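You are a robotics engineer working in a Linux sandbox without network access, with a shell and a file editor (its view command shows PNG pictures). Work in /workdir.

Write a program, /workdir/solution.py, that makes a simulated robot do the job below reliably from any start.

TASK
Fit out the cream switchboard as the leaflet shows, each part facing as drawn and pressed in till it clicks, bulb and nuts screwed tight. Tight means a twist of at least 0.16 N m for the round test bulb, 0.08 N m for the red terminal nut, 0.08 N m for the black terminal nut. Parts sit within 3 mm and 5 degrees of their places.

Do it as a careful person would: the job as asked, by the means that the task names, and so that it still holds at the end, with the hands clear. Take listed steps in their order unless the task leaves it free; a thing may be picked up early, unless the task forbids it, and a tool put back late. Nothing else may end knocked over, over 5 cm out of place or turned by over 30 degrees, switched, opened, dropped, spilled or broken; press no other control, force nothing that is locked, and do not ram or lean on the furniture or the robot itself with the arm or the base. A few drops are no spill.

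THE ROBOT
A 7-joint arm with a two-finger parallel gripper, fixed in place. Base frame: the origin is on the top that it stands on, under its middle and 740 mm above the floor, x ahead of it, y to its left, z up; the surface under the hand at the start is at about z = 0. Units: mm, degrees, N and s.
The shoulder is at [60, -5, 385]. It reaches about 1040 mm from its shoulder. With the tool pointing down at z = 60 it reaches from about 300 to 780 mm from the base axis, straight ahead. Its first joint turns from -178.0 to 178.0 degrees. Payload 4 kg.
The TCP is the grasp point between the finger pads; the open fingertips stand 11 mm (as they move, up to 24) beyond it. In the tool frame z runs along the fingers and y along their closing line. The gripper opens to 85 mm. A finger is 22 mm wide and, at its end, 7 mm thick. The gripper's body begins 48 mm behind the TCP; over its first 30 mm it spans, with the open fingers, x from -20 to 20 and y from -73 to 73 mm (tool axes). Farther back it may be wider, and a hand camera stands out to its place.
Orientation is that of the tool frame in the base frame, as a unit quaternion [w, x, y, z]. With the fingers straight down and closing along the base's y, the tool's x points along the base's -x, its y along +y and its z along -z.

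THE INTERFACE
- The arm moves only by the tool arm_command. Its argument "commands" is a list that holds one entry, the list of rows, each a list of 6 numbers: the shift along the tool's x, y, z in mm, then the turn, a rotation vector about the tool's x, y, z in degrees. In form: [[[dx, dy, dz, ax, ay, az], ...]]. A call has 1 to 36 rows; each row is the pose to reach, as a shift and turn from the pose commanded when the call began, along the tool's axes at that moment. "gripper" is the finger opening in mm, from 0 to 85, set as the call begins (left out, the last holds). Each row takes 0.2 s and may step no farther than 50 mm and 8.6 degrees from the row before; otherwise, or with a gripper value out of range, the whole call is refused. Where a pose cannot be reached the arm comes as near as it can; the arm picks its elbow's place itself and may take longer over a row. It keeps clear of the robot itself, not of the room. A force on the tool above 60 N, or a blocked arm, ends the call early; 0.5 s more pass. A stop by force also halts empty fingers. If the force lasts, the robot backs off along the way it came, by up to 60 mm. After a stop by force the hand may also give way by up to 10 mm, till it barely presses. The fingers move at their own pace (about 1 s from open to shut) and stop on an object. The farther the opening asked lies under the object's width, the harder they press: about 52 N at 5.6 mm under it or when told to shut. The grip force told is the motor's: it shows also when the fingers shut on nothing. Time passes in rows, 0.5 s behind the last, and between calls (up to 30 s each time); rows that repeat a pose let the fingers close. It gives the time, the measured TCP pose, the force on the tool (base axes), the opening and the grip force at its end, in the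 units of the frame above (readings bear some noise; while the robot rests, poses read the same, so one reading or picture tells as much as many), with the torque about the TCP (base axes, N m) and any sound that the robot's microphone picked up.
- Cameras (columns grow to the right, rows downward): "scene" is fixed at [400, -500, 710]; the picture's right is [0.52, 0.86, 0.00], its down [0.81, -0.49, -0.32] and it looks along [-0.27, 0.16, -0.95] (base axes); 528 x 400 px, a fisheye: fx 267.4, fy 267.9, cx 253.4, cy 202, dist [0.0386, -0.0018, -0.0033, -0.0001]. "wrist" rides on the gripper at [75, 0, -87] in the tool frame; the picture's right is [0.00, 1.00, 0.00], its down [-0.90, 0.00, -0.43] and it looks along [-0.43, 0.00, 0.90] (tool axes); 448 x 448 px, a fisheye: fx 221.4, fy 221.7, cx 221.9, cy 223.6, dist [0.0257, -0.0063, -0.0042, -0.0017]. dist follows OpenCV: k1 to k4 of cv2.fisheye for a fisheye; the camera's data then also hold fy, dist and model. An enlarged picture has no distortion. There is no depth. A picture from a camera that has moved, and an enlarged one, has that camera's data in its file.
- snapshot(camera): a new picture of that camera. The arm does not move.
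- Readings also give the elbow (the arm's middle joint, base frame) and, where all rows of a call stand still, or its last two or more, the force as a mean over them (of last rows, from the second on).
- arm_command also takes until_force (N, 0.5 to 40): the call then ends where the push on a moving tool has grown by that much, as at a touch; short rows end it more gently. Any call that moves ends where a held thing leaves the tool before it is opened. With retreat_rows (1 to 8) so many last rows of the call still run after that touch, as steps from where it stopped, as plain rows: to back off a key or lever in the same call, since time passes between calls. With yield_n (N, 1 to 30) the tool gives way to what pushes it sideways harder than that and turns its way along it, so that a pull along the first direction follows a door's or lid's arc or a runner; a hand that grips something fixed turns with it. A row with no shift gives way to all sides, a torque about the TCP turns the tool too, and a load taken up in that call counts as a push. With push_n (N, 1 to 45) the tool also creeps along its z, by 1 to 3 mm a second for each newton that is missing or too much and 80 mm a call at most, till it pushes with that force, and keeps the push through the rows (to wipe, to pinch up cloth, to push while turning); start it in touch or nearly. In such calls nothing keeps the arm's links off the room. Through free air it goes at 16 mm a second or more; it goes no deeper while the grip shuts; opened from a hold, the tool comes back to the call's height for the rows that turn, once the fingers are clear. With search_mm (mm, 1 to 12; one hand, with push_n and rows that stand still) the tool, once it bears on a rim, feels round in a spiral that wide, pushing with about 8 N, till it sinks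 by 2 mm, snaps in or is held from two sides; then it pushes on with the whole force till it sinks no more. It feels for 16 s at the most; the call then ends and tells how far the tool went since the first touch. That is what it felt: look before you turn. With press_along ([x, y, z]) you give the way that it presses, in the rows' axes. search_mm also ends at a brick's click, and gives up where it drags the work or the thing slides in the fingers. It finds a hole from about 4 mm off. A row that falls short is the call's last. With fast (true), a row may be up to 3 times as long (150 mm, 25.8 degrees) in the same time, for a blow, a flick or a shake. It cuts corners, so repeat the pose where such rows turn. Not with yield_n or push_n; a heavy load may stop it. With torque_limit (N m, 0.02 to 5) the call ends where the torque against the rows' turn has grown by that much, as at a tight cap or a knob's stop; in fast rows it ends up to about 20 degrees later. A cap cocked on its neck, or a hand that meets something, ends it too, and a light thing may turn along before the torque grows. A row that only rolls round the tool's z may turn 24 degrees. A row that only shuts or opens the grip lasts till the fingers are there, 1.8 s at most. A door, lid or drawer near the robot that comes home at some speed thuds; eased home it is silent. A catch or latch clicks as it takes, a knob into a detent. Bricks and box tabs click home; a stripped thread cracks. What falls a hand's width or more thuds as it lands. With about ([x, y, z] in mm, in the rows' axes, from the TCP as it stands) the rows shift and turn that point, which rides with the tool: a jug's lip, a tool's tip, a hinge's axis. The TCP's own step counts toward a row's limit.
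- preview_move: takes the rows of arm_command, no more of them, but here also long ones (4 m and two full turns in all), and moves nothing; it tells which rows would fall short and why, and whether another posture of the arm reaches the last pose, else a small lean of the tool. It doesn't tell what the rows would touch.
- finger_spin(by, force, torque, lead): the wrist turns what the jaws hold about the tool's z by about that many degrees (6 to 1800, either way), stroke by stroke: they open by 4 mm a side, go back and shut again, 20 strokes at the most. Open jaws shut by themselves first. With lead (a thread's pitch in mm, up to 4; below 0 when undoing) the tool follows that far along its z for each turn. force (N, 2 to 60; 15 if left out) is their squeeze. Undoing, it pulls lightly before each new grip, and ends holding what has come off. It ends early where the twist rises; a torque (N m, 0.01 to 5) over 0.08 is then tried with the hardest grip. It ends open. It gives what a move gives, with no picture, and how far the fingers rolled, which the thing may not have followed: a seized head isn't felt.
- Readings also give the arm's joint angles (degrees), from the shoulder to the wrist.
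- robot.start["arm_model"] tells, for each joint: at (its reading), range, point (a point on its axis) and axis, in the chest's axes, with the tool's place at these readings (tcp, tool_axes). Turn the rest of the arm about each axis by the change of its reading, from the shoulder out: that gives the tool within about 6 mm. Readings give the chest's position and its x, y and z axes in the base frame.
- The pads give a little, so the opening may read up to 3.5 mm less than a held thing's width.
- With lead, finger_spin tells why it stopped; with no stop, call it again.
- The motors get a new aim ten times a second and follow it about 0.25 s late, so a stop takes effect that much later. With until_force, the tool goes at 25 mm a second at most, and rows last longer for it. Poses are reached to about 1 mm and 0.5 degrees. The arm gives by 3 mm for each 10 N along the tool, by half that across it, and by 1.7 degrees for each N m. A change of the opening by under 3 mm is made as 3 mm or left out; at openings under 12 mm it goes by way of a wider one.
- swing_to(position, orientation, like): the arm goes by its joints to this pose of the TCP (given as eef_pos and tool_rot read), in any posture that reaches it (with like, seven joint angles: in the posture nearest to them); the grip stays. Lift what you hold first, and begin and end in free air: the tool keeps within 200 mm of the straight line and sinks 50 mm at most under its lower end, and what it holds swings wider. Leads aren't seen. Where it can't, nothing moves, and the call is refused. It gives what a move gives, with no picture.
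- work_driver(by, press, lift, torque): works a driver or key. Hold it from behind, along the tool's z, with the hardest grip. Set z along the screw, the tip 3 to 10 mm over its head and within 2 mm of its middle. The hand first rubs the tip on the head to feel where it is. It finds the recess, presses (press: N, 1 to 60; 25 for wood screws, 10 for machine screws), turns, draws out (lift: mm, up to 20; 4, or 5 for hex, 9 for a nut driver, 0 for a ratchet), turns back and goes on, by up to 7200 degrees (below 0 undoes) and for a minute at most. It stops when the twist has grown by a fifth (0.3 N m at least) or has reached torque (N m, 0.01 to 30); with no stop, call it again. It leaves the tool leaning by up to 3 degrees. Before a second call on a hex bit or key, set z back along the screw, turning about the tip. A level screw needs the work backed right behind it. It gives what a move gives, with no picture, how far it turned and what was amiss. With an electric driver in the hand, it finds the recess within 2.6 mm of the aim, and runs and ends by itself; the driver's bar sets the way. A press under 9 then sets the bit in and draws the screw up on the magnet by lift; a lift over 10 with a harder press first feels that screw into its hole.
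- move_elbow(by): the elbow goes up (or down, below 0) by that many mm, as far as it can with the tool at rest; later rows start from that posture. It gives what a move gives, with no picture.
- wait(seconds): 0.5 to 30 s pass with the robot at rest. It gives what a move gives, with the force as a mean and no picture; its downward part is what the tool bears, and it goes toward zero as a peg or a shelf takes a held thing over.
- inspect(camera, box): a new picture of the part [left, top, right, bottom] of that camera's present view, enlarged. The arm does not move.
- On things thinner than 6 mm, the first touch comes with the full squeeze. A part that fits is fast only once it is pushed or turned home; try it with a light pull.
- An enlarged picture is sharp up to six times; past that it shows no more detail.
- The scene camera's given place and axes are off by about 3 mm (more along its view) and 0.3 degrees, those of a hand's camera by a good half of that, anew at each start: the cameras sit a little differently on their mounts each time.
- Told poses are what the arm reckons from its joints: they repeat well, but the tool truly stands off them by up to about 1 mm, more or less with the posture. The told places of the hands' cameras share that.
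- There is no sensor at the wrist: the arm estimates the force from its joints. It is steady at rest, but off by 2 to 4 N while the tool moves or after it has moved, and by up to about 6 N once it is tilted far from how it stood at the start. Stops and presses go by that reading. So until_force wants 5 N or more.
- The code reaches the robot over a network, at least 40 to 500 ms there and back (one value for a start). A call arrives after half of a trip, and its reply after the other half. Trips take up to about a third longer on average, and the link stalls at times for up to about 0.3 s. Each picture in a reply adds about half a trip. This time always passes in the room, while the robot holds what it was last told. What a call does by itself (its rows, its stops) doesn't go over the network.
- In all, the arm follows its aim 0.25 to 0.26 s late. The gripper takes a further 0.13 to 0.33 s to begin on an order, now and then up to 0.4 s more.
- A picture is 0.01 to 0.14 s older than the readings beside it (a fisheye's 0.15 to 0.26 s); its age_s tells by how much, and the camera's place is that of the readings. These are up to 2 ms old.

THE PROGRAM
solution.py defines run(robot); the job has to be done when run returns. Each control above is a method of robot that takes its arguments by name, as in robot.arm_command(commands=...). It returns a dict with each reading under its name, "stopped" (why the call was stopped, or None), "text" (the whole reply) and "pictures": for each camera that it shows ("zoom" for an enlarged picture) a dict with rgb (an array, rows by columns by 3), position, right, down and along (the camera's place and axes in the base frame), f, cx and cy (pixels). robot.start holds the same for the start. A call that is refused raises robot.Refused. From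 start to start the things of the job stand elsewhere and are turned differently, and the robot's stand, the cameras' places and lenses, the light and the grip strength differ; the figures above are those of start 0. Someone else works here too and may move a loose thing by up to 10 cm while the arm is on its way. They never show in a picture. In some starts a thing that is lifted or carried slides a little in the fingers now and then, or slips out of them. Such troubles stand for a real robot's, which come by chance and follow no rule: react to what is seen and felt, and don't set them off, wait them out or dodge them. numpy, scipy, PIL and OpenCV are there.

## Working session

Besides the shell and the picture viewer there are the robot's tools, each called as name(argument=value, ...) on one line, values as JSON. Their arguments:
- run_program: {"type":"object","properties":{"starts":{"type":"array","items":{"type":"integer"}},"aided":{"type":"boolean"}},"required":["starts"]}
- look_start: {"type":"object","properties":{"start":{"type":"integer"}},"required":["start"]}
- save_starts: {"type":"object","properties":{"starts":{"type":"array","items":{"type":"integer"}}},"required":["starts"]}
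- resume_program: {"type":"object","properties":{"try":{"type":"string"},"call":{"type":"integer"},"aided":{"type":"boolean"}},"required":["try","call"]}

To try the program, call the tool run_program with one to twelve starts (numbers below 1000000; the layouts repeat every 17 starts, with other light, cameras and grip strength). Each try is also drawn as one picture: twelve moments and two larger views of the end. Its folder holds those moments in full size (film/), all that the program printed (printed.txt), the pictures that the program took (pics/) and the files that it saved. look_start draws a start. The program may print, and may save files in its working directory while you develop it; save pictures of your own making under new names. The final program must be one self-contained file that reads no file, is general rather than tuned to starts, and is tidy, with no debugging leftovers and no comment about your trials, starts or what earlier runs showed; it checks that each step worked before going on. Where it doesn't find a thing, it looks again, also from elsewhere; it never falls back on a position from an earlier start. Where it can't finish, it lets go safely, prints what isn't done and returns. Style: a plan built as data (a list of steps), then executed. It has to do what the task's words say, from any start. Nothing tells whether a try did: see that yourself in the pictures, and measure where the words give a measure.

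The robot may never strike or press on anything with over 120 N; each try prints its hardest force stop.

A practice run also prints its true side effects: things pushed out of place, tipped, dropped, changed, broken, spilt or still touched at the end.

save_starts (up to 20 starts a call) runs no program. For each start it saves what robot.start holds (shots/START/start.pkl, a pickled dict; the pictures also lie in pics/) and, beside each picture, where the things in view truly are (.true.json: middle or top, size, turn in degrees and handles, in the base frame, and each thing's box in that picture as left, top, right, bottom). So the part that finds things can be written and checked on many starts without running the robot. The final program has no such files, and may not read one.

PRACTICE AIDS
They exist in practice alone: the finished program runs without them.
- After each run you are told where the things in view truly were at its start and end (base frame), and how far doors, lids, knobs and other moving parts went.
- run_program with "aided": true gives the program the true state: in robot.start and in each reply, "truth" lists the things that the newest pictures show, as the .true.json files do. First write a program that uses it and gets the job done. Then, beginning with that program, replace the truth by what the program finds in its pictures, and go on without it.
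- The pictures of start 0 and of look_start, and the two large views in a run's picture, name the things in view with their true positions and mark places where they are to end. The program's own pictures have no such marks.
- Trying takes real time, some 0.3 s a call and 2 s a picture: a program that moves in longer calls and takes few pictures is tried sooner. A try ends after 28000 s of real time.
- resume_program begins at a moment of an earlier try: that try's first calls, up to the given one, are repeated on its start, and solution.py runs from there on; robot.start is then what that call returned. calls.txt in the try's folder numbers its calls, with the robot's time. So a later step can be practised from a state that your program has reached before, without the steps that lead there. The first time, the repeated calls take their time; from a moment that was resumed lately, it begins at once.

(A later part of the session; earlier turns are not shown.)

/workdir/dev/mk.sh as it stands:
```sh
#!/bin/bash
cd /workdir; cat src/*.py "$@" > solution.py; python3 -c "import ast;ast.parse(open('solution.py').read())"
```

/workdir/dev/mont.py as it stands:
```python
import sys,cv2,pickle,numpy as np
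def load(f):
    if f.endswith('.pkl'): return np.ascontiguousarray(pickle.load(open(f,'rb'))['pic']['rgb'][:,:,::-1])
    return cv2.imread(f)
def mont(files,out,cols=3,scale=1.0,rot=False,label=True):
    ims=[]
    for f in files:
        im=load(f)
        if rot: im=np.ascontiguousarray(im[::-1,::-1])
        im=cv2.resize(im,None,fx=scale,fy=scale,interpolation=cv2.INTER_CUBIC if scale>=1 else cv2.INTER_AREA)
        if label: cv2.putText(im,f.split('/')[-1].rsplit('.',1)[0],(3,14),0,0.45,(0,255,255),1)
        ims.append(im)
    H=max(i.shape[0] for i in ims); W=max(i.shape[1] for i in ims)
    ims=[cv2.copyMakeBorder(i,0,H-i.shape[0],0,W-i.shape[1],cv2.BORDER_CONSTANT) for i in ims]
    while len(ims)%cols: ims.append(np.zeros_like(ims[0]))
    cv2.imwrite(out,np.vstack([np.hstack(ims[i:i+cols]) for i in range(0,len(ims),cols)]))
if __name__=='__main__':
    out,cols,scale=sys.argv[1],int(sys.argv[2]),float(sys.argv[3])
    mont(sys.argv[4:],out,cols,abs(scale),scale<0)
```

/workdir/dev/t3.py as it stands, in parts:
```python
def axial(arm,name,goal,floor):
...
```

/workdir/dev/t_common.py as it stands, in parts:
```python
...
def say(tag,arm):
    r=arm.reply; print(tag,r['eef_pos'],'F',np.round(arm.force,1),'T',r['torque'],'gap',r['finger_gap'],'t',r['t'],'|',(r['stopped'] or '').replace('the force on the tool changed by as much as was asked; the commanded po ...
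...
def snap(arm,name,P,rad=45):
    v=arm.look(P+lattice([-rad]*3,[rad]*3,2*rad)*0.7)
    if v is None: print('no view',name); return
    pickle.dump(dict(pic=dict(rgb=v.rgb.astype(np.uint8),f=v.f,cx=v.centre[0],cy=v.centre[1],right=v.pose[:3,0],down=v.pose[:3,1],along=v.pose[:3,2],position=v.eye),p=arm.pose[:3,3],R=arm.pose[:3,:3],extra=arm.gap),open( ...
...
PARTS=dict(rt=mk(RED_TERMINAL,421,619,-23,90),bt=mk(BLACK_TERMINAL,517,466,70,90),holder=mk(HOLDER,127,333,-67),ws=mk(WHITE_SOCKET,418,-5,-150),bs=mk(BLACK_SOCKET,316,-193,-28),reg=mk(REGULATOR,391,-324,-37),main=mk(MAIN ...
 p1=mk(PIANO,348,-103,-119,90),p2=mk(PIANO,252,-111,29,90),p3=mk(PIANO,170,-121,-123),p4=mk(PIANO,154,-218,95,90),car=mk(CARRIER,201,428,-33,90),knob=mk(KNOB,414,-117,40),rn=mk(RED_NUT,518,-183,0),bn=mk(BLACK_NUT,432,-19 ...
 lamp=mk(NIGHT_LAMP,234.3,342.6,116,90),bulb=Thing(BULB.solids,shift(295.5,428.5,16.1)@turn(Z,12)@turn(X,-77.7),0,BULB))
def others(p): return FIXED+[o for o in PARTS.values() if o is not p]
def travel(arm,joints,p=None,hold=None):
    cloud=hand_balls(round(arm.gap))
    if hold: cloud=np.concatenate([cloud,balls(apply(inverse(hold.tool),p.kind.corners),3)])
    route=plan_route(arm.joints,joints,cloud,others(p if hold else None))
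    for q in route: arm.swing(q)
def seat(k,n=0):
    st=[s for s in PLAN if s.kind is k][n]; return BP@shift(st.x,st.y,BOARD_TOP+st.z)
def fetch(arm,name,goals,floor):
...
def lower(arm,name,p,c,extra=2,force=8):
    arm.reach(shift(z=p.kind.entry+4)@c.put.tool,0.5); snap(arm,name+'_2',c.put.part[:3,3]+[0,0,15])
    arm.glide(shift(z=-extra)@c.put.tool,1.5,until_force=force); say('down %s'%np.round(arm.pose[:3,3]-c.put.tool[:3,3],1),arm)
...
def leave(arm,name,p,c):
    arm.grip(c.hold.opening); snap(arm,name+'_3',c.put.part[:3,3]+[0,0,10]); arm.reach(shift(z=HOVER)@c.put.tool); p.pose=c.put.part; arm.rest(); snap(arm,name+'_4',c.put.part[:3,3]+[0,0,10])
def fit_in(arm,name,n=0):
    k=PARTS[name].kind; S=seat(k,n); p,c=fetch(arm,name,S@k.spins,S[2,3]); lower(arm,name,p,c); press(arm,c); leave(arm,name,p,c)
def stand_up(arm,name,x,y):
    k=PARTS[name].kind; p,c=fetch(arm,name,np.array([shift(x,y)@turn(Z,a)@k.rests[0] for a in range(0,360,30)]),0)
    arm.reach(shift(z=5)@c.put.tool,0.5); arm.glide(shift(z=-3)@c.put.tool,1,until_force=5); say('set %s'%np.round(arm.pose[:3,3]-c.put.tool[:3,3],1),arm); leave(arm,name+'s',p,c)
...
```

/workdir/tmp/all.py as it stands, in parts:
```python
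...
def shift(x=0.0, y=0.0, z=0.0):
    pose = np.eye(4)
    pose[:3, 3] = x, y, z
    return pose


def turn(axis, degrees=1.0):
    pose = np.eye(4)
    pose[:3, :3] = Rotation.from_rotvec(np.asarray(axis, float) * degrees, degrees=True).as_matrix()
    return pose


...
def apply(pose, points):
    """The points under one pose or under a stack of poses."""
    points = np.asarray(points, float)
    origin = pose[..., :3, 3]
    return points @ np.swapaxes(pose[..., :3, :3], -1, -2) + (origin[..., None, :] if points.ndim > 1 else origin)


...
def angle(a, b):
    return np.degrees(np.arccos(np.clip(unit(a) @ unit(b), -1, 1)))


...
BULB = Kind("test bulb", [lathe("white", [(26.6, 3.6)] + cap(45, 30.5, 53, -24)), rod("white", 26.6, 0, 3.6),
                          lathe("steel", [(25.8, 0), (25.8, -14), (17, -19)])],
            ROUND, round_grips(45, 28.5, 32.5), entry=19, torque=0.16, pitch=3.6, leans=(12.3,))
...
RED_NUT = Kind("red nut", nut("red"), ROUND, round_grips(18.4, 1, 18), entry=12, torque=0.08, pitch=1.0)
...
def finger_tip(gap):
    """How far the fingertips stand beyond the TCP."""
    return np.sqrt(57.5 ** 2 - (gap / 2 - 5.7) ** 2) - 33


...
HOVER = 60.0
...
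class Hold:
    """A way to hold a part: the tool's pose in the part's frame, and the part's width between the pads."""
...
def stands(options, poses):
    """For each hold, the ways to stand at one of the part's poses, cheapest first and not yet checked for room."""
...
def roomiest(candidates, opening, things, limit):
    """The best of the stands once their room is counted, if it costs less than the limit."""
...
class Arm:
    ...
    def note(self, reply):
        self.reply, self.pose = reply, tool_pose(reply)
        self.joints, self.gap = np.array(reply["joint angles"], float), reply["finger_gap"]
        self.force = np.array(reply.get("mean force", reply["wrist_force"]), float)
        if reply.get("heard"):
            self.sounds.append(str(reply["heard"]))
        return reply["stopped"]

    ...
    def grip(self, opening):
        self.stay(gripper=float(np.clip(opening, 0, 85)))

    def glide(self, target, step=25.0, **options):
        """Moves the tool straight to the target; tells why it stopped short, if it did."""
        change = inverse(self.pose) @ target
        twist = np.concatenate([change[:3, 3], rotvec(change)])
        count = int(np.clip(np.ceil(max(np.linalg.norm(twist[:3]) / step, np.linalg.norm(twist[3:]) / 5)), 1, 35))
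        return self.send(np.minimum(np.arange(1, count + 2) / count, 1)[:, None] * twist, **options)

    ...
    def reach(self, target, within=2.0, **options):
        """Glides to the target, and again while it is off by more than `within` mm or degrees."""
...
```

resume_program(try="016_start0", call=262, aided=true)

```text
start 0: the program ran to its end; ended at 723 s after 83 calls; force stops 0; side effects: none; picture: runs/017_start0/film.png
truly, at the start (base frame, mm): red terminal middle [421.0, 619.0, 10.0], turned -23.0 degrees; black terminal middle [517.0, 466.0, 10.0], turned 70.0 degrees; bulb holder middle [127.0, 333.0, 22.0], turned -67.0 degrees; white socket middle [418.0, -5.0, 15.0], turned -150.0 degrees; black socket middle [316.0, -193.0, 15.0], turned -28.0 degrees; fan regulator middle [391.0, -324.0, 19.0], turned -37.0 degrees; main switch middle [433.0, 176.0, 16.0], turned 74.0 degrees; fuse base middle [276.0, 591.0, 14.0], turned -38.0 degrees; pilot lamp middle [440.0, 248.0, 12.0], turned 22.0 degrees; piano switch middle [348.0, -103.0, 12.0], turned -119.0 degrees; piano switch middle [252.0, -111.0, 12.0], turned 29.0 degrees; piano switch middle [170.0, -121.0, 16.0], turned -123.0 degrees; piano switch middle [154.0, -218.0, 12.0], turned 95.0 degrees; fuse carrier middle [201.0, 428.0, 10.0], turned -33.0 degrees; regulator knob middle [414.0, -117.0, 9.0], turned 40.0 degrees; red terminal nut middle [518.0, -183.0, 10.0], turned 167.0 degrees
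truly, at the end (base frame, mm): red terminal middle [336.0, 285.0, 49.0], turned 90.0 degrees; black terminal middle [517.0, 466.0, 10.0], turned 70.0 degrees; bulb holder middle [310.0, 222.0, 53.0], turned -90.0 degrees; white socket middle [310.0, 156.0, 46.0], turned -90.0 degrees; black socket middle [316.0, -193.0, 15.0], turned -28.0 degrees; fan regulator middle [310.0, 28.0, 50.0], turned -90.0 degrees; main switch middle [433.0, 176.0, 16.0], turned 74.0 degrees; fuse base middle [216.0, 221.0, 45.0], turned -90.0 degrees; pilot lamp middle [440.0, 248.0, 12.0], turned 22.0 degrees; piano switch middle [216.0, 23.0, 47.0], turned -90.0 degrees; piano switch middle [252.0, -111.0, 12.0], turned 29.0 degrees; piano switch middle [170.0, -121.0, 16.0], turned -123.0 degrees; piano switch middle [154.0, -218.0, 12.0], turned 95.0 degrees; fuse carrier middle [216.0, 221.0, 63.0], turned 90.0 degrees; regulator knob middle [310.0, 28.0, 66.0], turned -91.0 degrees; red terminal nut middle [336.0, 285.0, 67.0], turned -26.0 degrees
|  | {}
down [ 0.2  1.  14.9] [310.2, 222.4, 134.4] F [ 0.1  0.1 -0.4] T [-0.05, -0.06, 0.05] gap 44.5 t 490.3 | stopped in row 8: FORCE's line, as far along as the tool got | {}
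spin [-0.3  1.   8.3] [309.7, 222.4, 127.8] F [ 0.4 -0.  -0.4] T [0.01, 0.05, -0.05] gap 64.2 t 542.7 |  | {'fingers rolled': 720.0, 'strokes': 5}
    0.4, 0.0, -0.5] | mean force: [0.4, -0.02, -0.38] | torque: [0.01, 0.05, -0.05] | finger_gap: 64.2 | finger_force: 0.0 | joint angles: [52.7, 34.2, 15.6, 127.5, -25.2, 21.7, -15.9] | elbow: [209.1, 186.1, 731.9] | chest position: [0.0, 0.1, 384.9] | chest axes: [[1.0, 0.0, 0.0], [0.0, 1.0, 0.0], [0.0, 0.0, 1.0]] | fingers rolled: 720.0 | strokes: 5
spin [0.3 1.1 5.3] [310.3, 222.5, 124.8] F [ 1.2  0.6 -0.2] T [-0.2, 0.11, -0.15] gap 64.2 t 576.5 | the twist at the wrist rose to the torque asked for | {'fingers rolled': 332.0, 'strokes': 4}
    , 0.11, -0.15] | finger_gap: 64.2 | finger_force: 0.1 | joint angles: [69.0, 39.2, 38.9, 127.9, -51.3, 31.1, -99.9] | elbow: [163.0, 249.0, 708.0] | chest position: [0.0, 0.1, 384.9] | chest axes: [[1.0, 0.0, 0.0], [0.0, 1.0, 0.0], [0.0, 0.0, 1.0]] | fingers rolled: 332.0 | strokes: 4 | stopped: the twist at the wrist rose to the torque asked for
== rn 1.2 1.2
grip [518.0, -182.6, 27.1] F [-0.1 -1.2 -0.3] T [0.14, -0.15, -0.03] gap 18.2 t 592.6 |  | {}
down [0.  0.  6.1] [336.0, 284.4, 88.5] F [-0.1  0.8  1. ] T [-0.09, -0.06, -0.04] gap 18.2 t 612.0 | stopped in row 9: FORCE's line, as far along as the tool got | {}
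spin [0.  0.6 4.2] [336.0, 285.0, 86.6] F [1.4 0.5 1.3] T [-0.17, 0.17, -0.04] gap 28.1 t 661.7 |  | {'fingers rolled': 720.0, 'strokes': 5}
    [1.4, 0.6, 1.2] | mean force: [1.44, 0.49, 1.29] | torque: [-0.17, 0.17, -0.04] | finger_gap: 28.1 | finger_force: 0.1 | joint angles: [66.6, 46.4, 30.0, 117.1, -47.6, 29.4, -91.5] | elbow: [188.0, 279.1, 671.9] | chest position: [0.0, 0.1, 384.9] | chest axes: [[1.0, 0.0, 0.0], [0.0, 1.0, 0.0], [0.0, 0.0, 1.0]] | fingers rolled: 720.0 | strokes: 5
spin [0.9 1.  1.6] [336.9, 285.4, 84.0] F [ 0.5 -0.3 -0.5] T [-0.02, 0.06, -0.16] gap 28.1 t 722.0 |  | {'fingers rolled': 800.0, 'strokes': 5}
    , -0.1, -0.6] | mean force: [0.47, -0.3, -0.46] | torque: [-0.02, 0.06, -0.16] | finger_gap: 28.1 | finger_force: 0.0 | joint angles: [74.8, 51.1, 43.5, 117.5, -61.3, 38.2, -158.6] | elbow: [154.0, 317.0, 645.0] | chest position: [0.0, 0.1, 384.9] | chest axes: [[1.0, 0.0, 0.0], [0.0, 1.0, 0.0], [0.0, 0.0, 1.0]] | fingers rolled: 800.0 | strokes: 5
```

```bash
cd /workdir && R=runs/017_start0; head -16 $R/printed.txt | cut -c1-200; python3 dev/mont.py tmp/a.png 4 0.8 $R/lamp_{2,4}.pkl $R/bulbr_{1,2,3,4}.pkl $R/bulb_{1,2,3,4}.pkl $R/rn_{3,4}.pkl
```

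```text
FAILED AttributeError("'NoneType' object has no attribute 'hold'")
== bulb w45 hold 1.2 pick 0.4 (-36) put 0.6 (42)
grip [286.6, 467.4, 36.4] F [ 0.5  0.6 -0.2] T [-0.05, -0.04, -0.09] gap 44.1 t 428.0 |  | {}
down [0.1 0.6 4.7] [375.0, 546.4, 70.7] F [-3.2 -0.9  1.2] T [0.28, -0.35, 0.25] gap 44.1 t 446.6 | stopped in row 16: FORCE's line, as far along as the tool got | {}
== bulb 0.1 0.1
grip [384.2, 539.1, 73.2] F [1.2 0.8 0.3] T [-0.25, 0.18, -0.01] gap 44.5 t 479.1 |  | {}
down [ 0.2  1.  14.9] [310.2, 222.4, 134.4] F [ 0.1  0.1 -0.4] T [-0.05, -0.06, 0.05] gap 44.5 t 490.3 | stopped in row 8: FORCE's line, as far along as the tool got | {}
spin [-0.3  1.   8.3] [309.7, 222.4, 127.8] F [ 0.4 -0.  -0.4] T [0.01, 0.05, -0.05] gap 64.2 t 542.7 |  | {'fingers rolled': 720.0, 'strokes': 5}
    0.4, 0.0, -0.5] | mean force: [0.4, -0.02, -0.38] | torque: [0.01, 0.05, -0.05] | finger_gap: 64.2 | finger_force: 0.0 | joint angles: [52.7, 34.2, 15.6, 127.5, -25.2, 21.7, -15.9] | elbow: [209.1
spin [0.3 1.1 5.3] [310.3, 222.5, 124.8] F [ 1.2  0.6 -0.2] T [-0.2, 0.11, -0.15] gap 64.2 t 576.5 | the twist at the wrist rose to the torque asked for | {'fingers rolled': 332.0, 'strokes': 4}
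    , 0.11, -0.15] | finger_gap: 64.2 | finger_force: 0.1 | joint angles: [69.0, 39.2, 38.9, 127.9, -51.3, 31.1, -99.9] | elbow: [163.0, 249.0, 708.0] | chest position: [0.0, 0.1, 384.9] | chest axes:
== rn 1.2 1.2
grip [518.0, -182.6, 27.1] F [-0.1 -1.2 -0.3] T [0.14, -0.15, -0.03] gap 18.2 t 592.6 |  | {}
down [0.  0.  6.1] [336.0, 284.4, 88.5] F [-0.1  0.8  1. ] T [-0.09, -0.06, -0.04] gap 18.2 t 612.0 | stopped in row 9: FORCE's line, as far along as the tool got | {}
spin [0.  0.6 4.2] [336.0, 285.0, 86.6] F [1.4 0.5 1.3] T [-0.17, 0.17, -0.04] gap 28.1 t 661.7 |  | {'fingers rolled': 720.0, 'strokes': 5}
    [1.4, 0.6, 1.2] | mean force: [1.44, 0.49, 1.29] | torque: [-0.17, 0.17, -0.04] | finger_gap: 28.1 | finger_force: 0.1 | joint angles: [66.6, 46.4, 30.0, 117.1, -47.6, 29.4, -91.5] | elbow: [188.0Traceback (most recent call last):
  File "/workdir/dev/mont.py", line 19, in <module>
    mont(sys.argv[4:],out,cols,abs(scale),scale<0)
    ~~~~^^^^^^^^^^^^^^^^^^^^^^^^^^^^^^^^^^^^^^^^^^
  File "/workdir/dev/mont.py", line 8, in mont
    im=load(f)
  File "/workdir/dev/mont.py", line 3, in load
    if f.endswith('.pkl'): return np.ascontiguousarray(pickle.load(open(f,'rb'))['pic']['rgb'][:,:,::-1])
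                                                                   ~~~~^^^^^^^^
FileNotFoundError: [Errno 2] No such file or directory: 'runs/017_start0/lamp_2.pkl'
```

```bash
cd /workdir && R=runs/017_start0; python3 dev/mont.py tmp/a.png 4 0.8 $R/bulbr_{1,2,3,4}.pkl $R/bulb_{1,2,3,4}.pkl $R/rn_{1,2,3,4}.pkl && echo ok
```

```text
Traceback (most recent call last):
  File "/workdir/dev/mont.py", line 19, in <module>
    mont(sys.argv[4:],out,cols,abs(scale),scale<0)
    ~~~~^^^^^^^^^^^^^^^^^^^^^^^^^^^^^^^^^^^^^^^^^^
  File "/workdir/dev/mont.py", line 8, in mont
    im=load(f)
  File "/workdir/dev/mont.py", line 3, in load
    if f.endswith('.pkl'): return np.ascontiguousarray(pickle.load(open(f,'rb'))['pic']['rgb'][:,:,::-1])
                                                                   ~~~~^^^^^^^^
FileNotFoundError: [Errno 2] No such file or directory: 'runs/017_start0/bulbr_1.pkl'
```

```bash
cd /workdir && R=runs/017_start0; ls $R | tr '\n' ' '; python3 dev/mont.py tmp/a.png 4 0.8 $R/*.pkl && echo ok
```

```text
bulb_1.pkl bulb_2.pkl bulb_3.pkl bulb_4.pkl bulbr_2.pkl bulbr_3.pkl bulbr_4.pkl calls.txt film film.png pics printed.txt rn_1.pkl rn_2.pkl rn_3.pkl rn_4.pkl solution.py ok
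```

View /workdir/tmp/a.png

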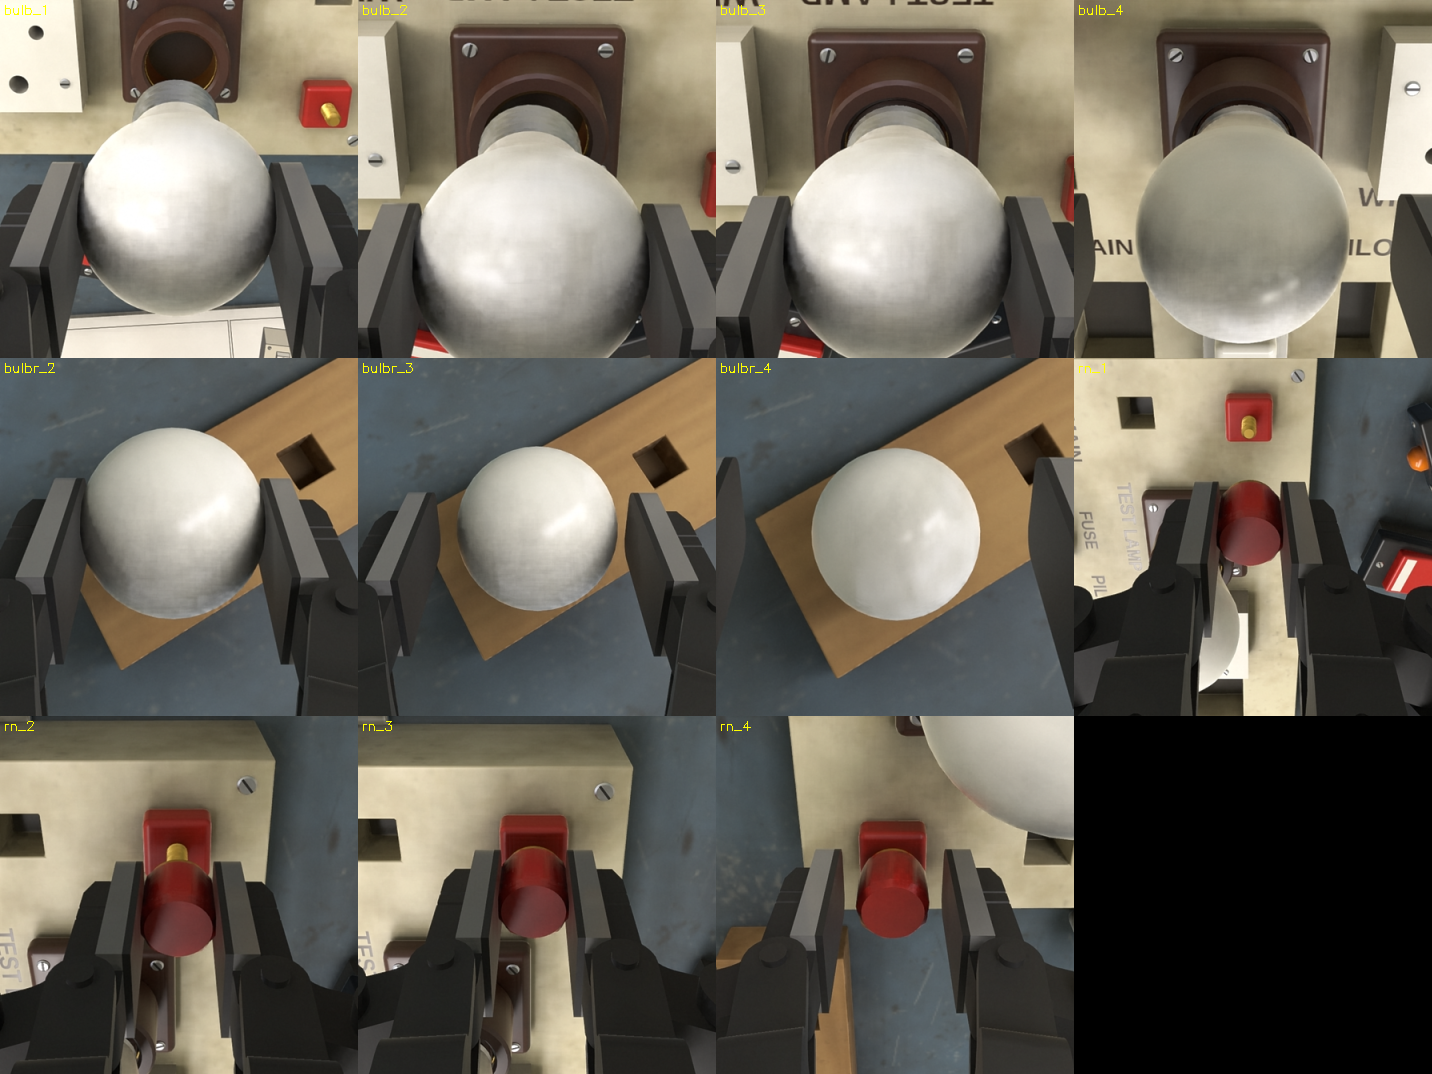

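```bash
cd /workdir && tail -2 runs/017_start0/calls.txt
cat > dev/t4.py <<'E'
def spin(arm,**kw):
    arm.note(arm.robot.finger_spin(**kw)); say('spin %s'%kw,arm)
def run(robot):
    arm=Arm(robot); t0=time.time() if 0 else 0
    for n in ('reg','ws','holder','rt','p1','fuse','knob','car','bulb','rn'): PARTS[n].pose=seat(PARTS[n].kind)
    def nut():
        arm.reach(shift(z=-HOVER+1)@arm.pose)
        for i in range(3):
            spin(arm,by=1800,lead=1,torque=0.12)
            if arm.reply['stopped']: break
        snap(arm,'rn_5',seat(RED_NUT)[:3,3]+[0,0,10])
        for t in (0.12,0.2,0.3,0.45,0.7,1.0):
            spin(arm,by=120,lead=1,torque=t)
        arm.reach(shift(z=HOVER)@arm.pose)
    def bulb():
        hs=[Hold(shift(z=30.5-7+5+finger_tip(45))@turn(Y,180),45,1)]; s=roomiest(stands(hs,seat(BULB)@BULB.spins)[0],54,others(PARTS['bulb']),20)
        arm.grip(60); travel(arm,s.joints); arm.reach(s.tool); snap(arm,'bulb_5',seat(BULB)[:3,3]+[0,0,10])
        for t in (0.2,0.3,0.45,0.7,1.0,1.5):
            spin(arm,by=120,lead=3.6,torque=t)
        arm.reach(shift(z=HOVER)@arm.pose)
    for j in [nut,lambda:stand_up(arm,'lamp',380,-100),lambda:fit_in(arm,'lamp'),bulb]:
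        try: j()
        except Exception as e:
            print('FAILED',repr(e)); arm.grip(min(arm.gap+9,85)); arm.glide(shift(z=60)@arm.pose)
E
dev/mk.sh dev/t_common.py dev/t4.py
```

```text
344 722.0 s finger_spin
345 723.4 s arm_command
```

resume_program(try="017_start0", call=345, aided=true)

```text
start 0: the program ran to its end; ended at 896 s after 26 calls; force stops 0; side effects: none; picture: runs/018_start0/film.png
truly, at the start (base frame, mm): red terminal middle [421.0, 619.0, 10.0], turned -23.0 degrees; black terminal middle [517.0, 466.0, 10.0], turned 70.0 degrees; bulb holder middle [127.0, 333.0, 22.0], turned -67.0 degrees; white socket middle [418.0, -5.0, 15.0], turned -150.0 degrees; black socket middle [316.0, -193.0, 15.0], turned -28.0 degrees; fan regulator middle [391.0, -324.0, 19.0], turned -37.0 degrees; main switch middle [433.0, 176.0, 16.0], turned 74.0 degrees; fuse base middle [276.0, 591.0, 14.0], turned -38.0 degrees; pilot lamp middle [440.0, 248.0, 12.0], turned 22.0 degrees; piano switch middle [348.0, -103.0, 12.0], turned -119.0 degrees; piano switch middle [252.0, -111.0, 12.0], turned 29.0 degrees; piano switch middle [170.0, -121.0, 16.0], turned -123.0 degrees; piano switch middle [154.0, -218.0, 12.0], turned 95.0 degrees; fuse carrier middle [201.0, 428.0, 10.0], turned -33.0 degrees; regulator knob middle [414.0, -117.0, 9.0], turned 40.0 degrees; red terminal nut middle [518.0, -183.0, 10.0], turned 167.0 degrees
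truly, at the end (base frame, mm): red terminal middle [336.0, 285.0, 49.0], turned 90.0 degrees; black terminal middle [517.0, 466.0, 10.0], turned 70.0 degrees; bulb holder middle [310.0, 222.0, 53.0], turned -90.0 degrees; white socket middle [310.0, 156.0, 46.0], turned -90.0 degrees; black socket middle [316.0, -193.0, 15.0], turned -28.0 degrees; fan regulator middle [310.0, 28.0, 50.0], turned -90.0 degrees; main switch middle [433.0, 176.0, 16.0], turned 74.0 degrees; fuse base middle [216.0, 221.0, 45.0], turned -90.0 degrees; pilot lamp middle [440.0, 248.0, 12.0], turned 22.0 degrees; piano switch middle [216.0, 23.0, 47.0], turned -90.0 degrees; piano switch middle [252.0, -111.0, 12.0], turned 29.0 degrees; piano switch middle [170.0, -121.0, 16.0], turned -123.0 degrees; piano switch middle [154.0, -218.0, 12.0], turned 95.0 degrees; fuse carrier middle [216.0, 221.0, 63.0], turned 90.0 degrees; regulator knob middle [310.0, 28.0, 66.0], turned -91.0 degrees; red terminal nut middle [336.0, 285.0, 66.0], turned 154.0 degrees
 gap 0.0 t 789.0 | the jaws are shut, and hold nothing | {'fingers rolled': 0.0, 'strokes': 0}
spin {'by': 120, 'lead': 1, 'torque': 0.2} [307.3, 300.2, 93.6] F [ 0.8  0.4 -0.3] T [-0.04, 0.07, -0.06] gap 0.0 t 791.0 | the jaws are shut, and hold nothing | {'fingers rolled': 0.0, 'strokes': 0}
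spin {'by': 120, 'lead': 1, 'torque': 0.3} [307.3, 300.2, 93.6] F [ 0.8  0.3 -0.3] T [-0.08, 0.08, -0.06] gap 0.0 t 793.1 | the jaws are shut, and hold nothing | {'fingers rolled': 0.0, 'strokes': 0}
spin {'by': 120, 'lead': 1, 'torque': 0.45} [307.3, 300.2, 93.6] F [ 0.8  0.4 -0.3] T [-0.07, 0.08, -0.05] gap 0.0 t 795.1 | the jaws are shut, and hold nothing | {'fingers rolled': 0.0, 'strokes': 0}
spin {'by': 120, 'lead': 1, 'torque': 0.7} [307.3, 300.2, 93.6] F [ 0.8  0.4 -0.3] T [-0.06, 0.08, -0.06] gap 0.0 t 797.2 | the jaws are shut, and hold nothing | {'fingers rolled': 0.0, 'strokes': 0}
spin {'by': 120, 'lead': 1, 'torque': 1.0} [307.3, 300.2, 93.6] F [ 0.8  0.3 -0.3] T [-0.07, 0.07, -0.05] gap 0.0 t 799.3 | the jaws are shut, and hold nothing | {'fingers rolled': 0.0, 'strokes': 0}
FAILED AttributeError("'NoneType' object has no attribute 'hold'")
FAILED AttributeError("'NoneType' object has no attribute 'hold'")
spin {'by': 120, 'lead': 3.6, 'torque': 0.2} [310.2, 222.2, 124.8] F [ 0.6  0.6 -0.7] T [-0.16, 0.09, -0.03] gap 64.2 t 832.1 | the twist at the wrist rose to the torque asked for | {'fingers rolled': 1.0, 'strokes': 2}
spin {'by': 120, 'lead': 3.6, 'torque': 0.3} [310.0, 222.2, 125.0] F [ 0.8 -0.9  0.1] T [-0.03, 0.12, -0.05] gap 64.2 t 845.2 | the twist at the wrist rose to the torque asked for | {'fingers rolled': 2.0, 'strokes': 2}
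spin {'by': 120, 'lead': 3.6, 'torque': 0.45} [310.2, 222.2, 125.1] F [ 2.1  0.5 -0.2] T [-0.05, 0.29, 0.04] gap 64.2 t 857.7 | the twist at the wrist rose to the torque asked for | {'fingers rolled': 1.0, 'strokes': 2}
spin {'by': 120, 'lead': 3.6, 'torque': 0.7} [310.0, 222.2, 125.3] F [ 1.1 -0.  -1. ] T [-0.02, 0.12, -0.17] gap 64.2 t 871.2 | the twist at the wrist rose to the torque asked for | {'fingers rolled': 2.0, 'strokes': 2}
spin {'by': 120, 'lead': 3.6, 'torque': 1.0} [310.0, 222.4, 125.2] F [-0.9  1.2 -0.3] T [-0.25, -0.1, -0.01] gap 64.2 t 884.4 | the twist at the wrist rose to the torque asked for | {'fingers rolled': 7.0, 'strokes': 2}
spin {'by': 120, 'lead': 3.6, 'torque': 1.5} [311.7, 224.0, 123.8] F [ 2.2  0.2 -1. ] T [-0.2, 0.36, -0.13] gap 64.2 t 894.2 |  | {'fingers rolled': 120.0, 'strokes': 2}
```

```bash
cd /workdir && cut -c1-260 runs/018_start0/printed.txt; ls runs/018_start0
```

```text
spin {'by': 1800, 'lead': 1, 'torque': 0.12} [307.3, 300.2, 93.6] F [ 0.8  0.4 -0.3] T [-0.11, 0.05, -0.04] gap 0.0 t 786.8 | the grip shut on nothing | {'fingers rolled': 180.0, 'strokes': 2}
spin {'by': 120, 'lead': 1, 'torque': 0.12} [307.3, 300.2, 93.6] F [ 0.8  0.4 -0.3] T [-0.07, 0.07, -0.06] gap 0.0 t 789.0 | the jaws are shut, and hold nothing | {'fingers rolled': 0.0, 'strokes': 0}
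spin {'by': 120, 'lead': 1, 'torque': 0.2} [307.3, 300.2, 93.6] F [ 0.8  0.4 -0.3] T [-0.04, 0.07, -0.06] gap 0.0 t 791.0 | the jaws are shut, and hold nothing | {'fingers rolled': 0.0, 'strokes': 0}
spin {'by': 120, 'lead': 1, 'torque': 0.3} [307.3, 300.2, 93.6] F [ 0.8  0.3 -0.3] T [-0.08, 0.08, -0.06] gap 0.0 t 793.1 | the jaws are shut, and hold nothing | {'fingers rolled': 0.0, 'strokes': 0}
spin {'by': 120, 'lead': 1, 'torque': 0.45} [307.3, 300.2, 93.6] F [ 0.8  0.4 -0.3] T [-0.07, 0.08, -0.05] gap 0.0 t 795.1 | the jaws are shut, and hold nothing | {'fingers rolled': 0.0, 'strokes': 0}
spin {'by': 120, 'lead': 1, 'torque': 0.7} [307.3, 300.2, 93.6] F [ 0.8  0.4 -0.3] T [-0.06, 0.08, -0.06] gap 0.0 t 797.2 | the jaws are shut, and hold nothing | {'fingers rolled': 0.0, 'strokes': 0}
spin {'by': 120, 'lead': 1, 'torque': 1.0} [307.3, 300.2, 93.6] F [ 0.8  0.3 -0.3] T [-0.07, 0.07, -0.05] gap 0.0 t 799.3 | the jaws are shut, and hold nothing | {'fingers rolled': 0.0, 'strokes': 0}
FAILED AttributeError("'NoneType' object has no attribute 'hold'")
FAILED AttributeError("'NoneType' object has no attribute 'hold'")
spin {'by': 120, 'lead': 3.6, 'torque': 0.2} [310.2, 222.2, 124.8] F [ 0.6  0.6 -0.7] T [-0.16, 0.09, -0.03] gap 64.2 t 832.1 | the twist at the wrist rose to the torque asked for | {'fingers rolled': 1.0, 'strokes': 2}
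spin {'by': 120, 'lead': 3.6, 'torque': 0.3} [310.0, 222.2, 125.0] F [ 0.8 -0.9  0.1] T [-0.03, 0.12, -0.05] gap 64.2 t 845.2 | the twist at the wrist rose to the torque asked for | {'fingers rolled': 2.0, 'strokes': 2}
spin {'by': 120, 'lead': 3.6, 'torque': 0.45} [310.2, 222.2, 125.1] F [ 2.1  0.5 -0.2] T [-0.05, 0.29, 0.04] gap 64.2 t 857.7 | the twist at the wrist rose to the torque asked for | {'fingers rolled': 1.0, 'strokes': 2}
spin {'by': 120, 'lead': 3.6, 'torque': 0.7} [310.0, 222.2, 125.3] F [ 1.1 -0.  -1. ] T [-0.02, 0.12, -0.17] gap 64.2 t 871.2 | the twist at the wrist rose to the torque asked for | {'fingers rolled': 2.0, 'strokes': 2}
spin {'by': 120, 'lead': 3.6, 'torque': 1.0} [310.0, 222.4, 125.2] F [-0.9  1.2 -0.3] T [-0.25, -0.1, -0.01] gap 64.2 t 884.4 | the twist at the wrist rose to the torque asked for | {'fingers rolled': 7.0, 'strokes': 2}
spin {'by': 120, 'lead': 3.6, 'torque': 1.5} [311.7, 224.0, 123.8] F [ 2.2  0.2 -1. ] T [-0.2, 0.36, -0.13] gap 64.2 t 894.2 |  | {'fingers rolled': 120.0, 'strokes': 2}
bulb_5.pkl
calls.txt
film
film.png
pics
printed.txt
rn_5.pkl
solution.py
```

```bash
cd /workdir && tail -28 runs/018_start0/calls.txt | head -16; ls runs/018_start0/film runs/018_start0/pics | tr '\n' ' ' | cut -c1-600; python3 dev/mont.py tmp/a.png 2 1 runs/018_start0/{rn_5,bulb_5}.pkl
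```

```text
344 722.0 s finger_spin
345 723.4 s arm_command
346 723.5 s snapshot
347 724.9 s arm_command
348 786.8 s finger_spin
349 786.9 s inspect
350 789.0 s finger_spin
351 791.0 s finger_spin
352 793.1 s finger_spin
353 795.1 s finger_spin
354 797.2 s finger_spin
355 799.3 s finger_spin
356 800.6 s arm_command
357 803.0 s arm_command
358 804.3 s arm_command
359 805.7 s arm_command
runs/018_start0/film: 00_408s.png 01_439s.png 02_466s.png 03_543s.png 04_576s.png 05_608s.png 06_662s.png 07_722s.png 08_787s.png 09_832s.png 10_884s.png 11_896s.png  runs/018_start0/pics: 400_wrist.json 400_wrist.png 404_zoom.json 404_zoom.png 419_zoom.json 419_zoom.png 
```

View /workdir/runs/018_start0/film.png

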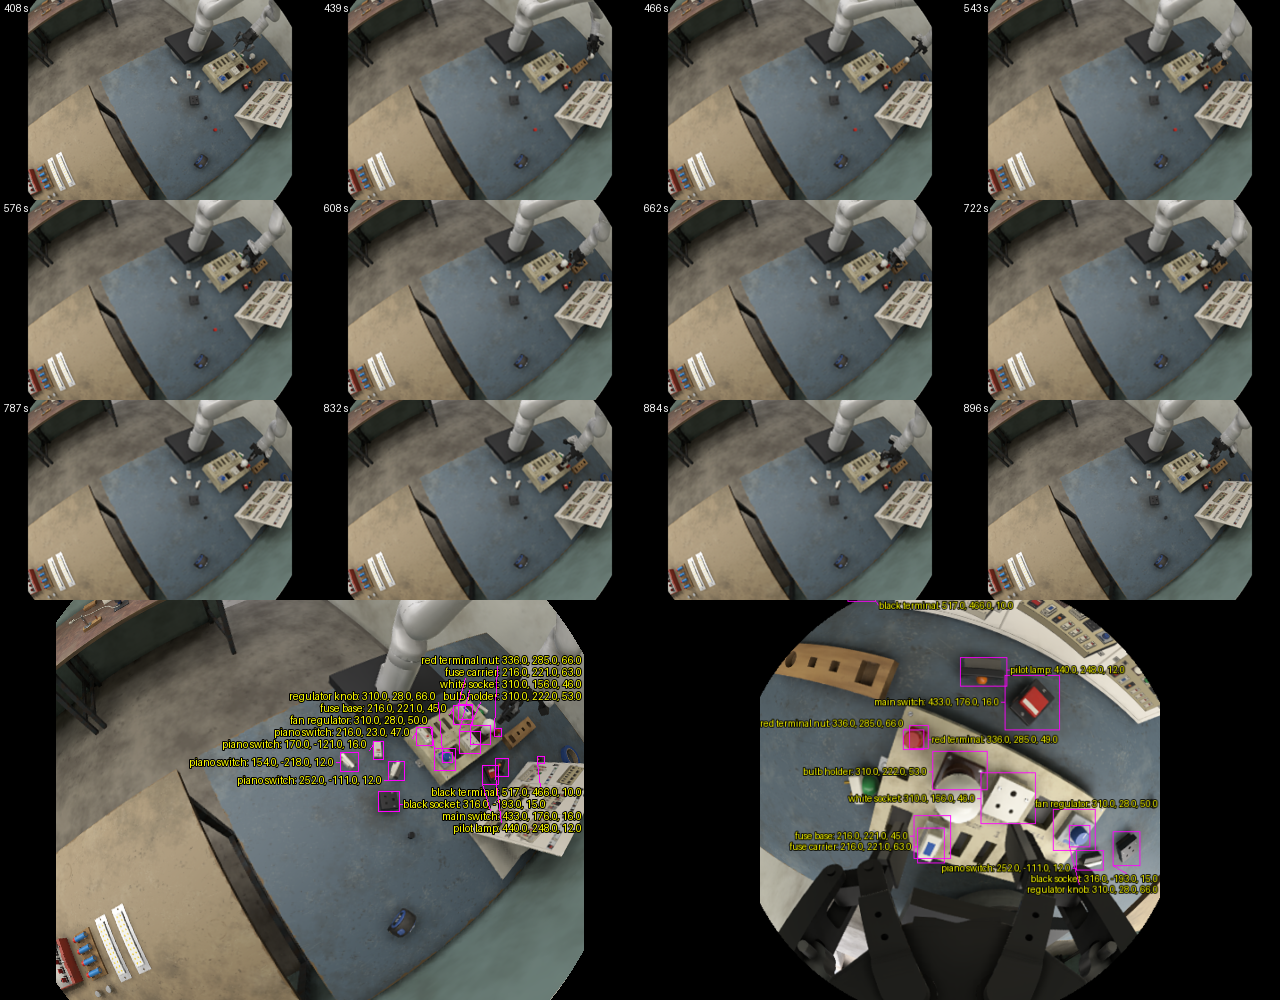

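```bash
cd /workdir && cat > dev/t4.py <<'E'
def spin(arm,**kw):
    t=arm.reply['t']; arm.note(arm.robot.finger_spin(**kw)); r=arm.reply
    print('spin',list(kw.values()),r['eef_pos'],'tilt %.1f'%angle(arm.pose[:3,2],-Z),arm.joints.round(),'dt %.0f'%(r['t']-t),r['stopped'],r['fingers rolled'],r['strokes'],r.get('heard'),r.get("joints allow a turn about the tool's z of"))
def run(robot):
    arm=Arm(robot)
    for n in ('reg','ws','holder','rt','p1','fuse','knob','car','bulb','rn'): PARTS[n].pose=seat(PARTS[n].kind)
    arm.reach(shift(z=-HOVER+1)@arm.pose); print(arm.joints,arm.reply.get("joints allow a turn about the tool's z of"))
    for i in range(3):
        spin(arm,by=170,lead=1,torque=0.12)
        if arm.reply['stopped']: break
    arm.grip(28); arm.glide(shift(z=HOVER)@arm.pose)
    hs=[Hold(shift(z=5+finger_tip(18.4))@turn(Y,180),18.4,1)]; s=roomiest(stands(hs,seat(RED_NUT)@RED_NUT.spins)[0],28,others(PARTS['rn']),20)
    travel(arm,s.joints); arm.reach(s.tool,0.5); print(arm.joints)
    for i in range(5):
        spin(arm,by=340,lead=1,torque=0.12)
        if arm.reply['stopped']: break
    for t in (0.12,0.2,0.3,0.45):
        spin(arm,by=90,lead=1,torque=t)
    arm.glide(shift(z=HOVER)@arm.pose)
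E
dev/mk.sh dev/t_common.py dev/t4.py
```

```text
(no output)
```

resume_program(try="017_start0", call=345, aided=true)

```text
start 0: the program ran to its end; ended at 932 s after 20 calls; force stops 0; side effects: none; picture: runs/019_start0/film.png
truly, at the start (base frame, mm): red terminal middle [421.0, 619.0, 10.0], turned -23.0 degrees; black terminal middle [517.0, 466.0, 10.0], turned 70.0 degrees; bulb holder middle [127.0, 333.0, 22.0], turned -67.0 degrees; white socket middle [418.0, -5.0, 15.0], turned -150.0 degrees; black socket middle [316.0, -193.0, 15.0], turned -28.0 degrees; fan regulator middle [391.0, -324.0, 19.0], turned -37.0 degrees; main switch middle [433.0, 176.0, 16.0], turned 74.0 degrees; fuse base middle [276.0, 591.0, 14.0], turned -38.0 degrees; pilot lamp middle [440.0, 248.0, 12.0], turned 22.0 degrees; piano switch middle [348.0, -103.0, 12.0], turned -119.0 degrees; piano switch middle [252.0, -111.0, 12.0], turned 29.0 degrees; piano switch middle [170.0, -121.0, 16.0], turned -123.0 degrees; piano switch middle [154.0, -218.0, 12.0], turned 95.0 degrees; fuse carrier middle [201.0, 428.0, 10.0], turned -33.0 degrees; regulator knob middle [414.0, -117.0, 9.0], turned 40.0 degrees; red terminal nut middle [518.0, -183.0, 10.0], turned 167.0 degrees
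truly, at the end (base frame, mm): red terminal middle [336.0, 285.0, 49.0], turned 90.0 degrees; black terminal middle [517.0, 466.0, 10.0], turned 70.0 degrees; bulb holder middle [310.0, 222.0, 53.0], turned -90.0 degrees; white socket middle [310.0, 156.0, 46.0], turned -90.0 degrees; black socket middle [316.0, -193.0, 15.0], turned -28.0 degrees; fan regulator middle [310.0, 28.0, 50.0], turned -90.0 degrees; main switch middle [433.0, 176.0, 16.0], turned 74.0 degrees; fuse base middle [216.0, 221.0, 45.0], turned -90.0 degrees; pilot lamp middle [440.0, 248.0, 12.0], turned 22.0 degrees; piano switch middle [216.0, 23.0, 47.0], turned -90.0 degrees; piano switch middle [252.0, -111.0, 12.0], turned 29.0 degrees; piano switch middle [170.0, -121.0, 16.0], turned -123.0 degrees; piano switch middle [154.0, -218.0, 12.0], turned 95.0 degrees; fuse carrier middle [216.0, 221.0, 63.0], turned 90.0 degrees; regulator knob middle [310.0, 28.0, 66.0], turned -91.0 degrees; red terminal nut middle [336.0, 285.0, 65.0], turned 49.0 degrees
[  74.7   51.    43.4  117.3  -60.7   38.1 -159.2] [20.0, -360.0]
spin [170, 1, 0.12] [336.1, 285.3, 84.5] tilt 0.4 [  73.   50.   41.  117.  -59.   36. -151.] dt 24 None 170.0 3 None None
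spin [170, 1, 0.12] [335.5, 285.3, 93.8] tilt 0.4 [  72.   48.   39.  117.  -55.   35. -145.] dt 67 None 170.0 3 None None
spin [170, 1, 0.12] [335.8, 285.1, 93.7] tilt 0.3 [  71.   47.   37.  117.  -53.   34. -136.] dt 25 None 170.0 3 None None
[  46.5   43.5    1.5  116.9   -3.5   19.4 -132. ]
spin [340, 1, 0.12] [335.8, 285.3, 85.0] tilt 0.3 [ 35.  45. -15. 116.  29.  23. -54.] dt 26 the twist at the wrist rose to the torque asked for 122.0 3 None None
spin [90, 1, 0.12] [335.5, 285.2, 84.8] tilt 0.3 [ 36.  45. -15. 116.  27.  23. -56.] dt 12 the twist at the wrist rose to the torque asked for 2.0 2 None None
spin [90, 1, 0.2] [335.3, 285.1, 84.7] tilt 0.4 [ 36.  45. -13. 116.  25.  22. -59.] dt 12 the twist at the wrist rose to the torque asked for 2.0 2 None None
spin [90, 1, 0.3] [335.3, 285.1, 84.6] tilt 0.4 [ 37.  45. -12. 116.  23.  22. -60.] dt 12 the twist at the wrist rose to the torque asked for 2.0 2 None None
spin [90, 1, 0.45] [335.8, 284.7, 84.4] tilt 0.1 [  56.   44.   15.  117.  -29.   22. -109.] dt 17 None 90.0 3 None None
```

```bash
cd /workdir && cut -c1-220 runs/019_start0/printed.txt | head -8
```

```text
[  74.7   51.    43.4  117.3  -60.7   38.1 -159.2] [20.0, -360.0]
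spin [170, 1, 0.12] [336.1, 285.3, 84.5] tilt 0.4 [  73.   50.   41.  117.  -59.   36. -151.] dt 24 None 170.0 3 None None
spin [170, 1, 0.12] [335.5, 285.3, 93.8] tilt 0.4 [  72.   48.   39.  117.  -55.   35. -145.] dt 67 None 170.0 3 None None
spin [170, 1, 0.12] [335.8, 285.1, 93.7] tilt 0.3 [  71.   47.   37.  117.  -53.   34. -136.] dt 25 None 170.0 3 None None
[  46.5   43.5    1.5  116.9   -3.5   19.4 -132. ]
spin [340, 1, 0.12] [335.8, 285.3, 85.0] tilt 0.3 [ 35.  45. -15. 116.  29.  23. -54.] dt 26 the twist at the wrist rose to the torque asked for 122.0 3 None None
spin [90, 1, 0.12] [335.5, 285.2, 84.8] tilt 0.3 [ 36.  45. -15. 116.  27.  23. -56.] dt 12 the twist at the wrist rose to the torque asked for 2.0 2 None None
spin [90, 1, 0.2] [335.3, 285.1, 84.7] tilt 0.4 [ 36.  45. -13. 116.  25.  22. -59.] dt 12 the twist at the wrist rose to the torque asked for 2.0 2 None None
```

```bash
cd /workdir && python3 - <<'E'
s=open('dev/t3.py').read().split('def spin')[0]
s+='''def spin(arm,**kw):
    t=arm.reply['t']; arm.note(arm.robot.finger_spin(**kw)); r=arm.reply
    print('spin',list(kw.values()),r['eef_pos'],'tilt %.1f'%angle(arm.pose[:3,2],-Z),arm.joints.round(),'dt %.0f'%(r['t']-t),r['stopped'],r['fingers rolled'],r['strokes'],r.get('heard'))
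def move(arm,name,x,y):
    p=PARTS[name]; base=shift(*-apply(p.pose,p.kind.middle)*[1,1,0])@p.pose
    p,c=fetch(arm,name,np.array([shift(x,y)@turn(Z,a)@base for a in range(0,360,30)])[[ANG]],0)
    arm.reach(shift(z=5)@c.put.tool,0.5); arm.glide(shift(z=-3)@c.put.tool,1,until_force=5); leave(arm,name+'m',p,c)
def run(robot):
    global ANG
    arm=Arm(robot)
    for n in ('reg','ws','holder','rt','p1','fuse','knob','car'): PARTS[n].pose=seat(PARTS[n].kind)
    def nut():
        p,c=axial(arm,'rn',seat(RED_NUT),0); lower(arm,'rn',p,c,3,5)
        for by in (720,1800,1800,1800):
            spin(arm,by=by,lead=1,torque=0.2)
            if arm.reply['stopped']: break
        arm.glide(shift(z=HOVER)@arm.pose); p.pose=c.put.part
    ANG=3
    for j in [nut,lambda:move(arm,'lamp',380,-100),lambda:stand_up(arm,'lamp',380,-100),lambda:fit_in(arm,'lamp'),lambda:move(arm,'bt',380,-100),lambda:stand_up(arm,'bt',380,-100),lambda:fit_in(arm,'bt')]:
        try: j()
        except Exception as e:
            print('FAILED',repr(e)); arm.grip(min(arm.gap+9,85)); arm.glide(shift(z=60)@arm.pose)
'''
open('dev/t5.py','w').write(s)
E
dev/mk.sh dev/t_common.py dev/t5.py
```

```text
(no output)
```

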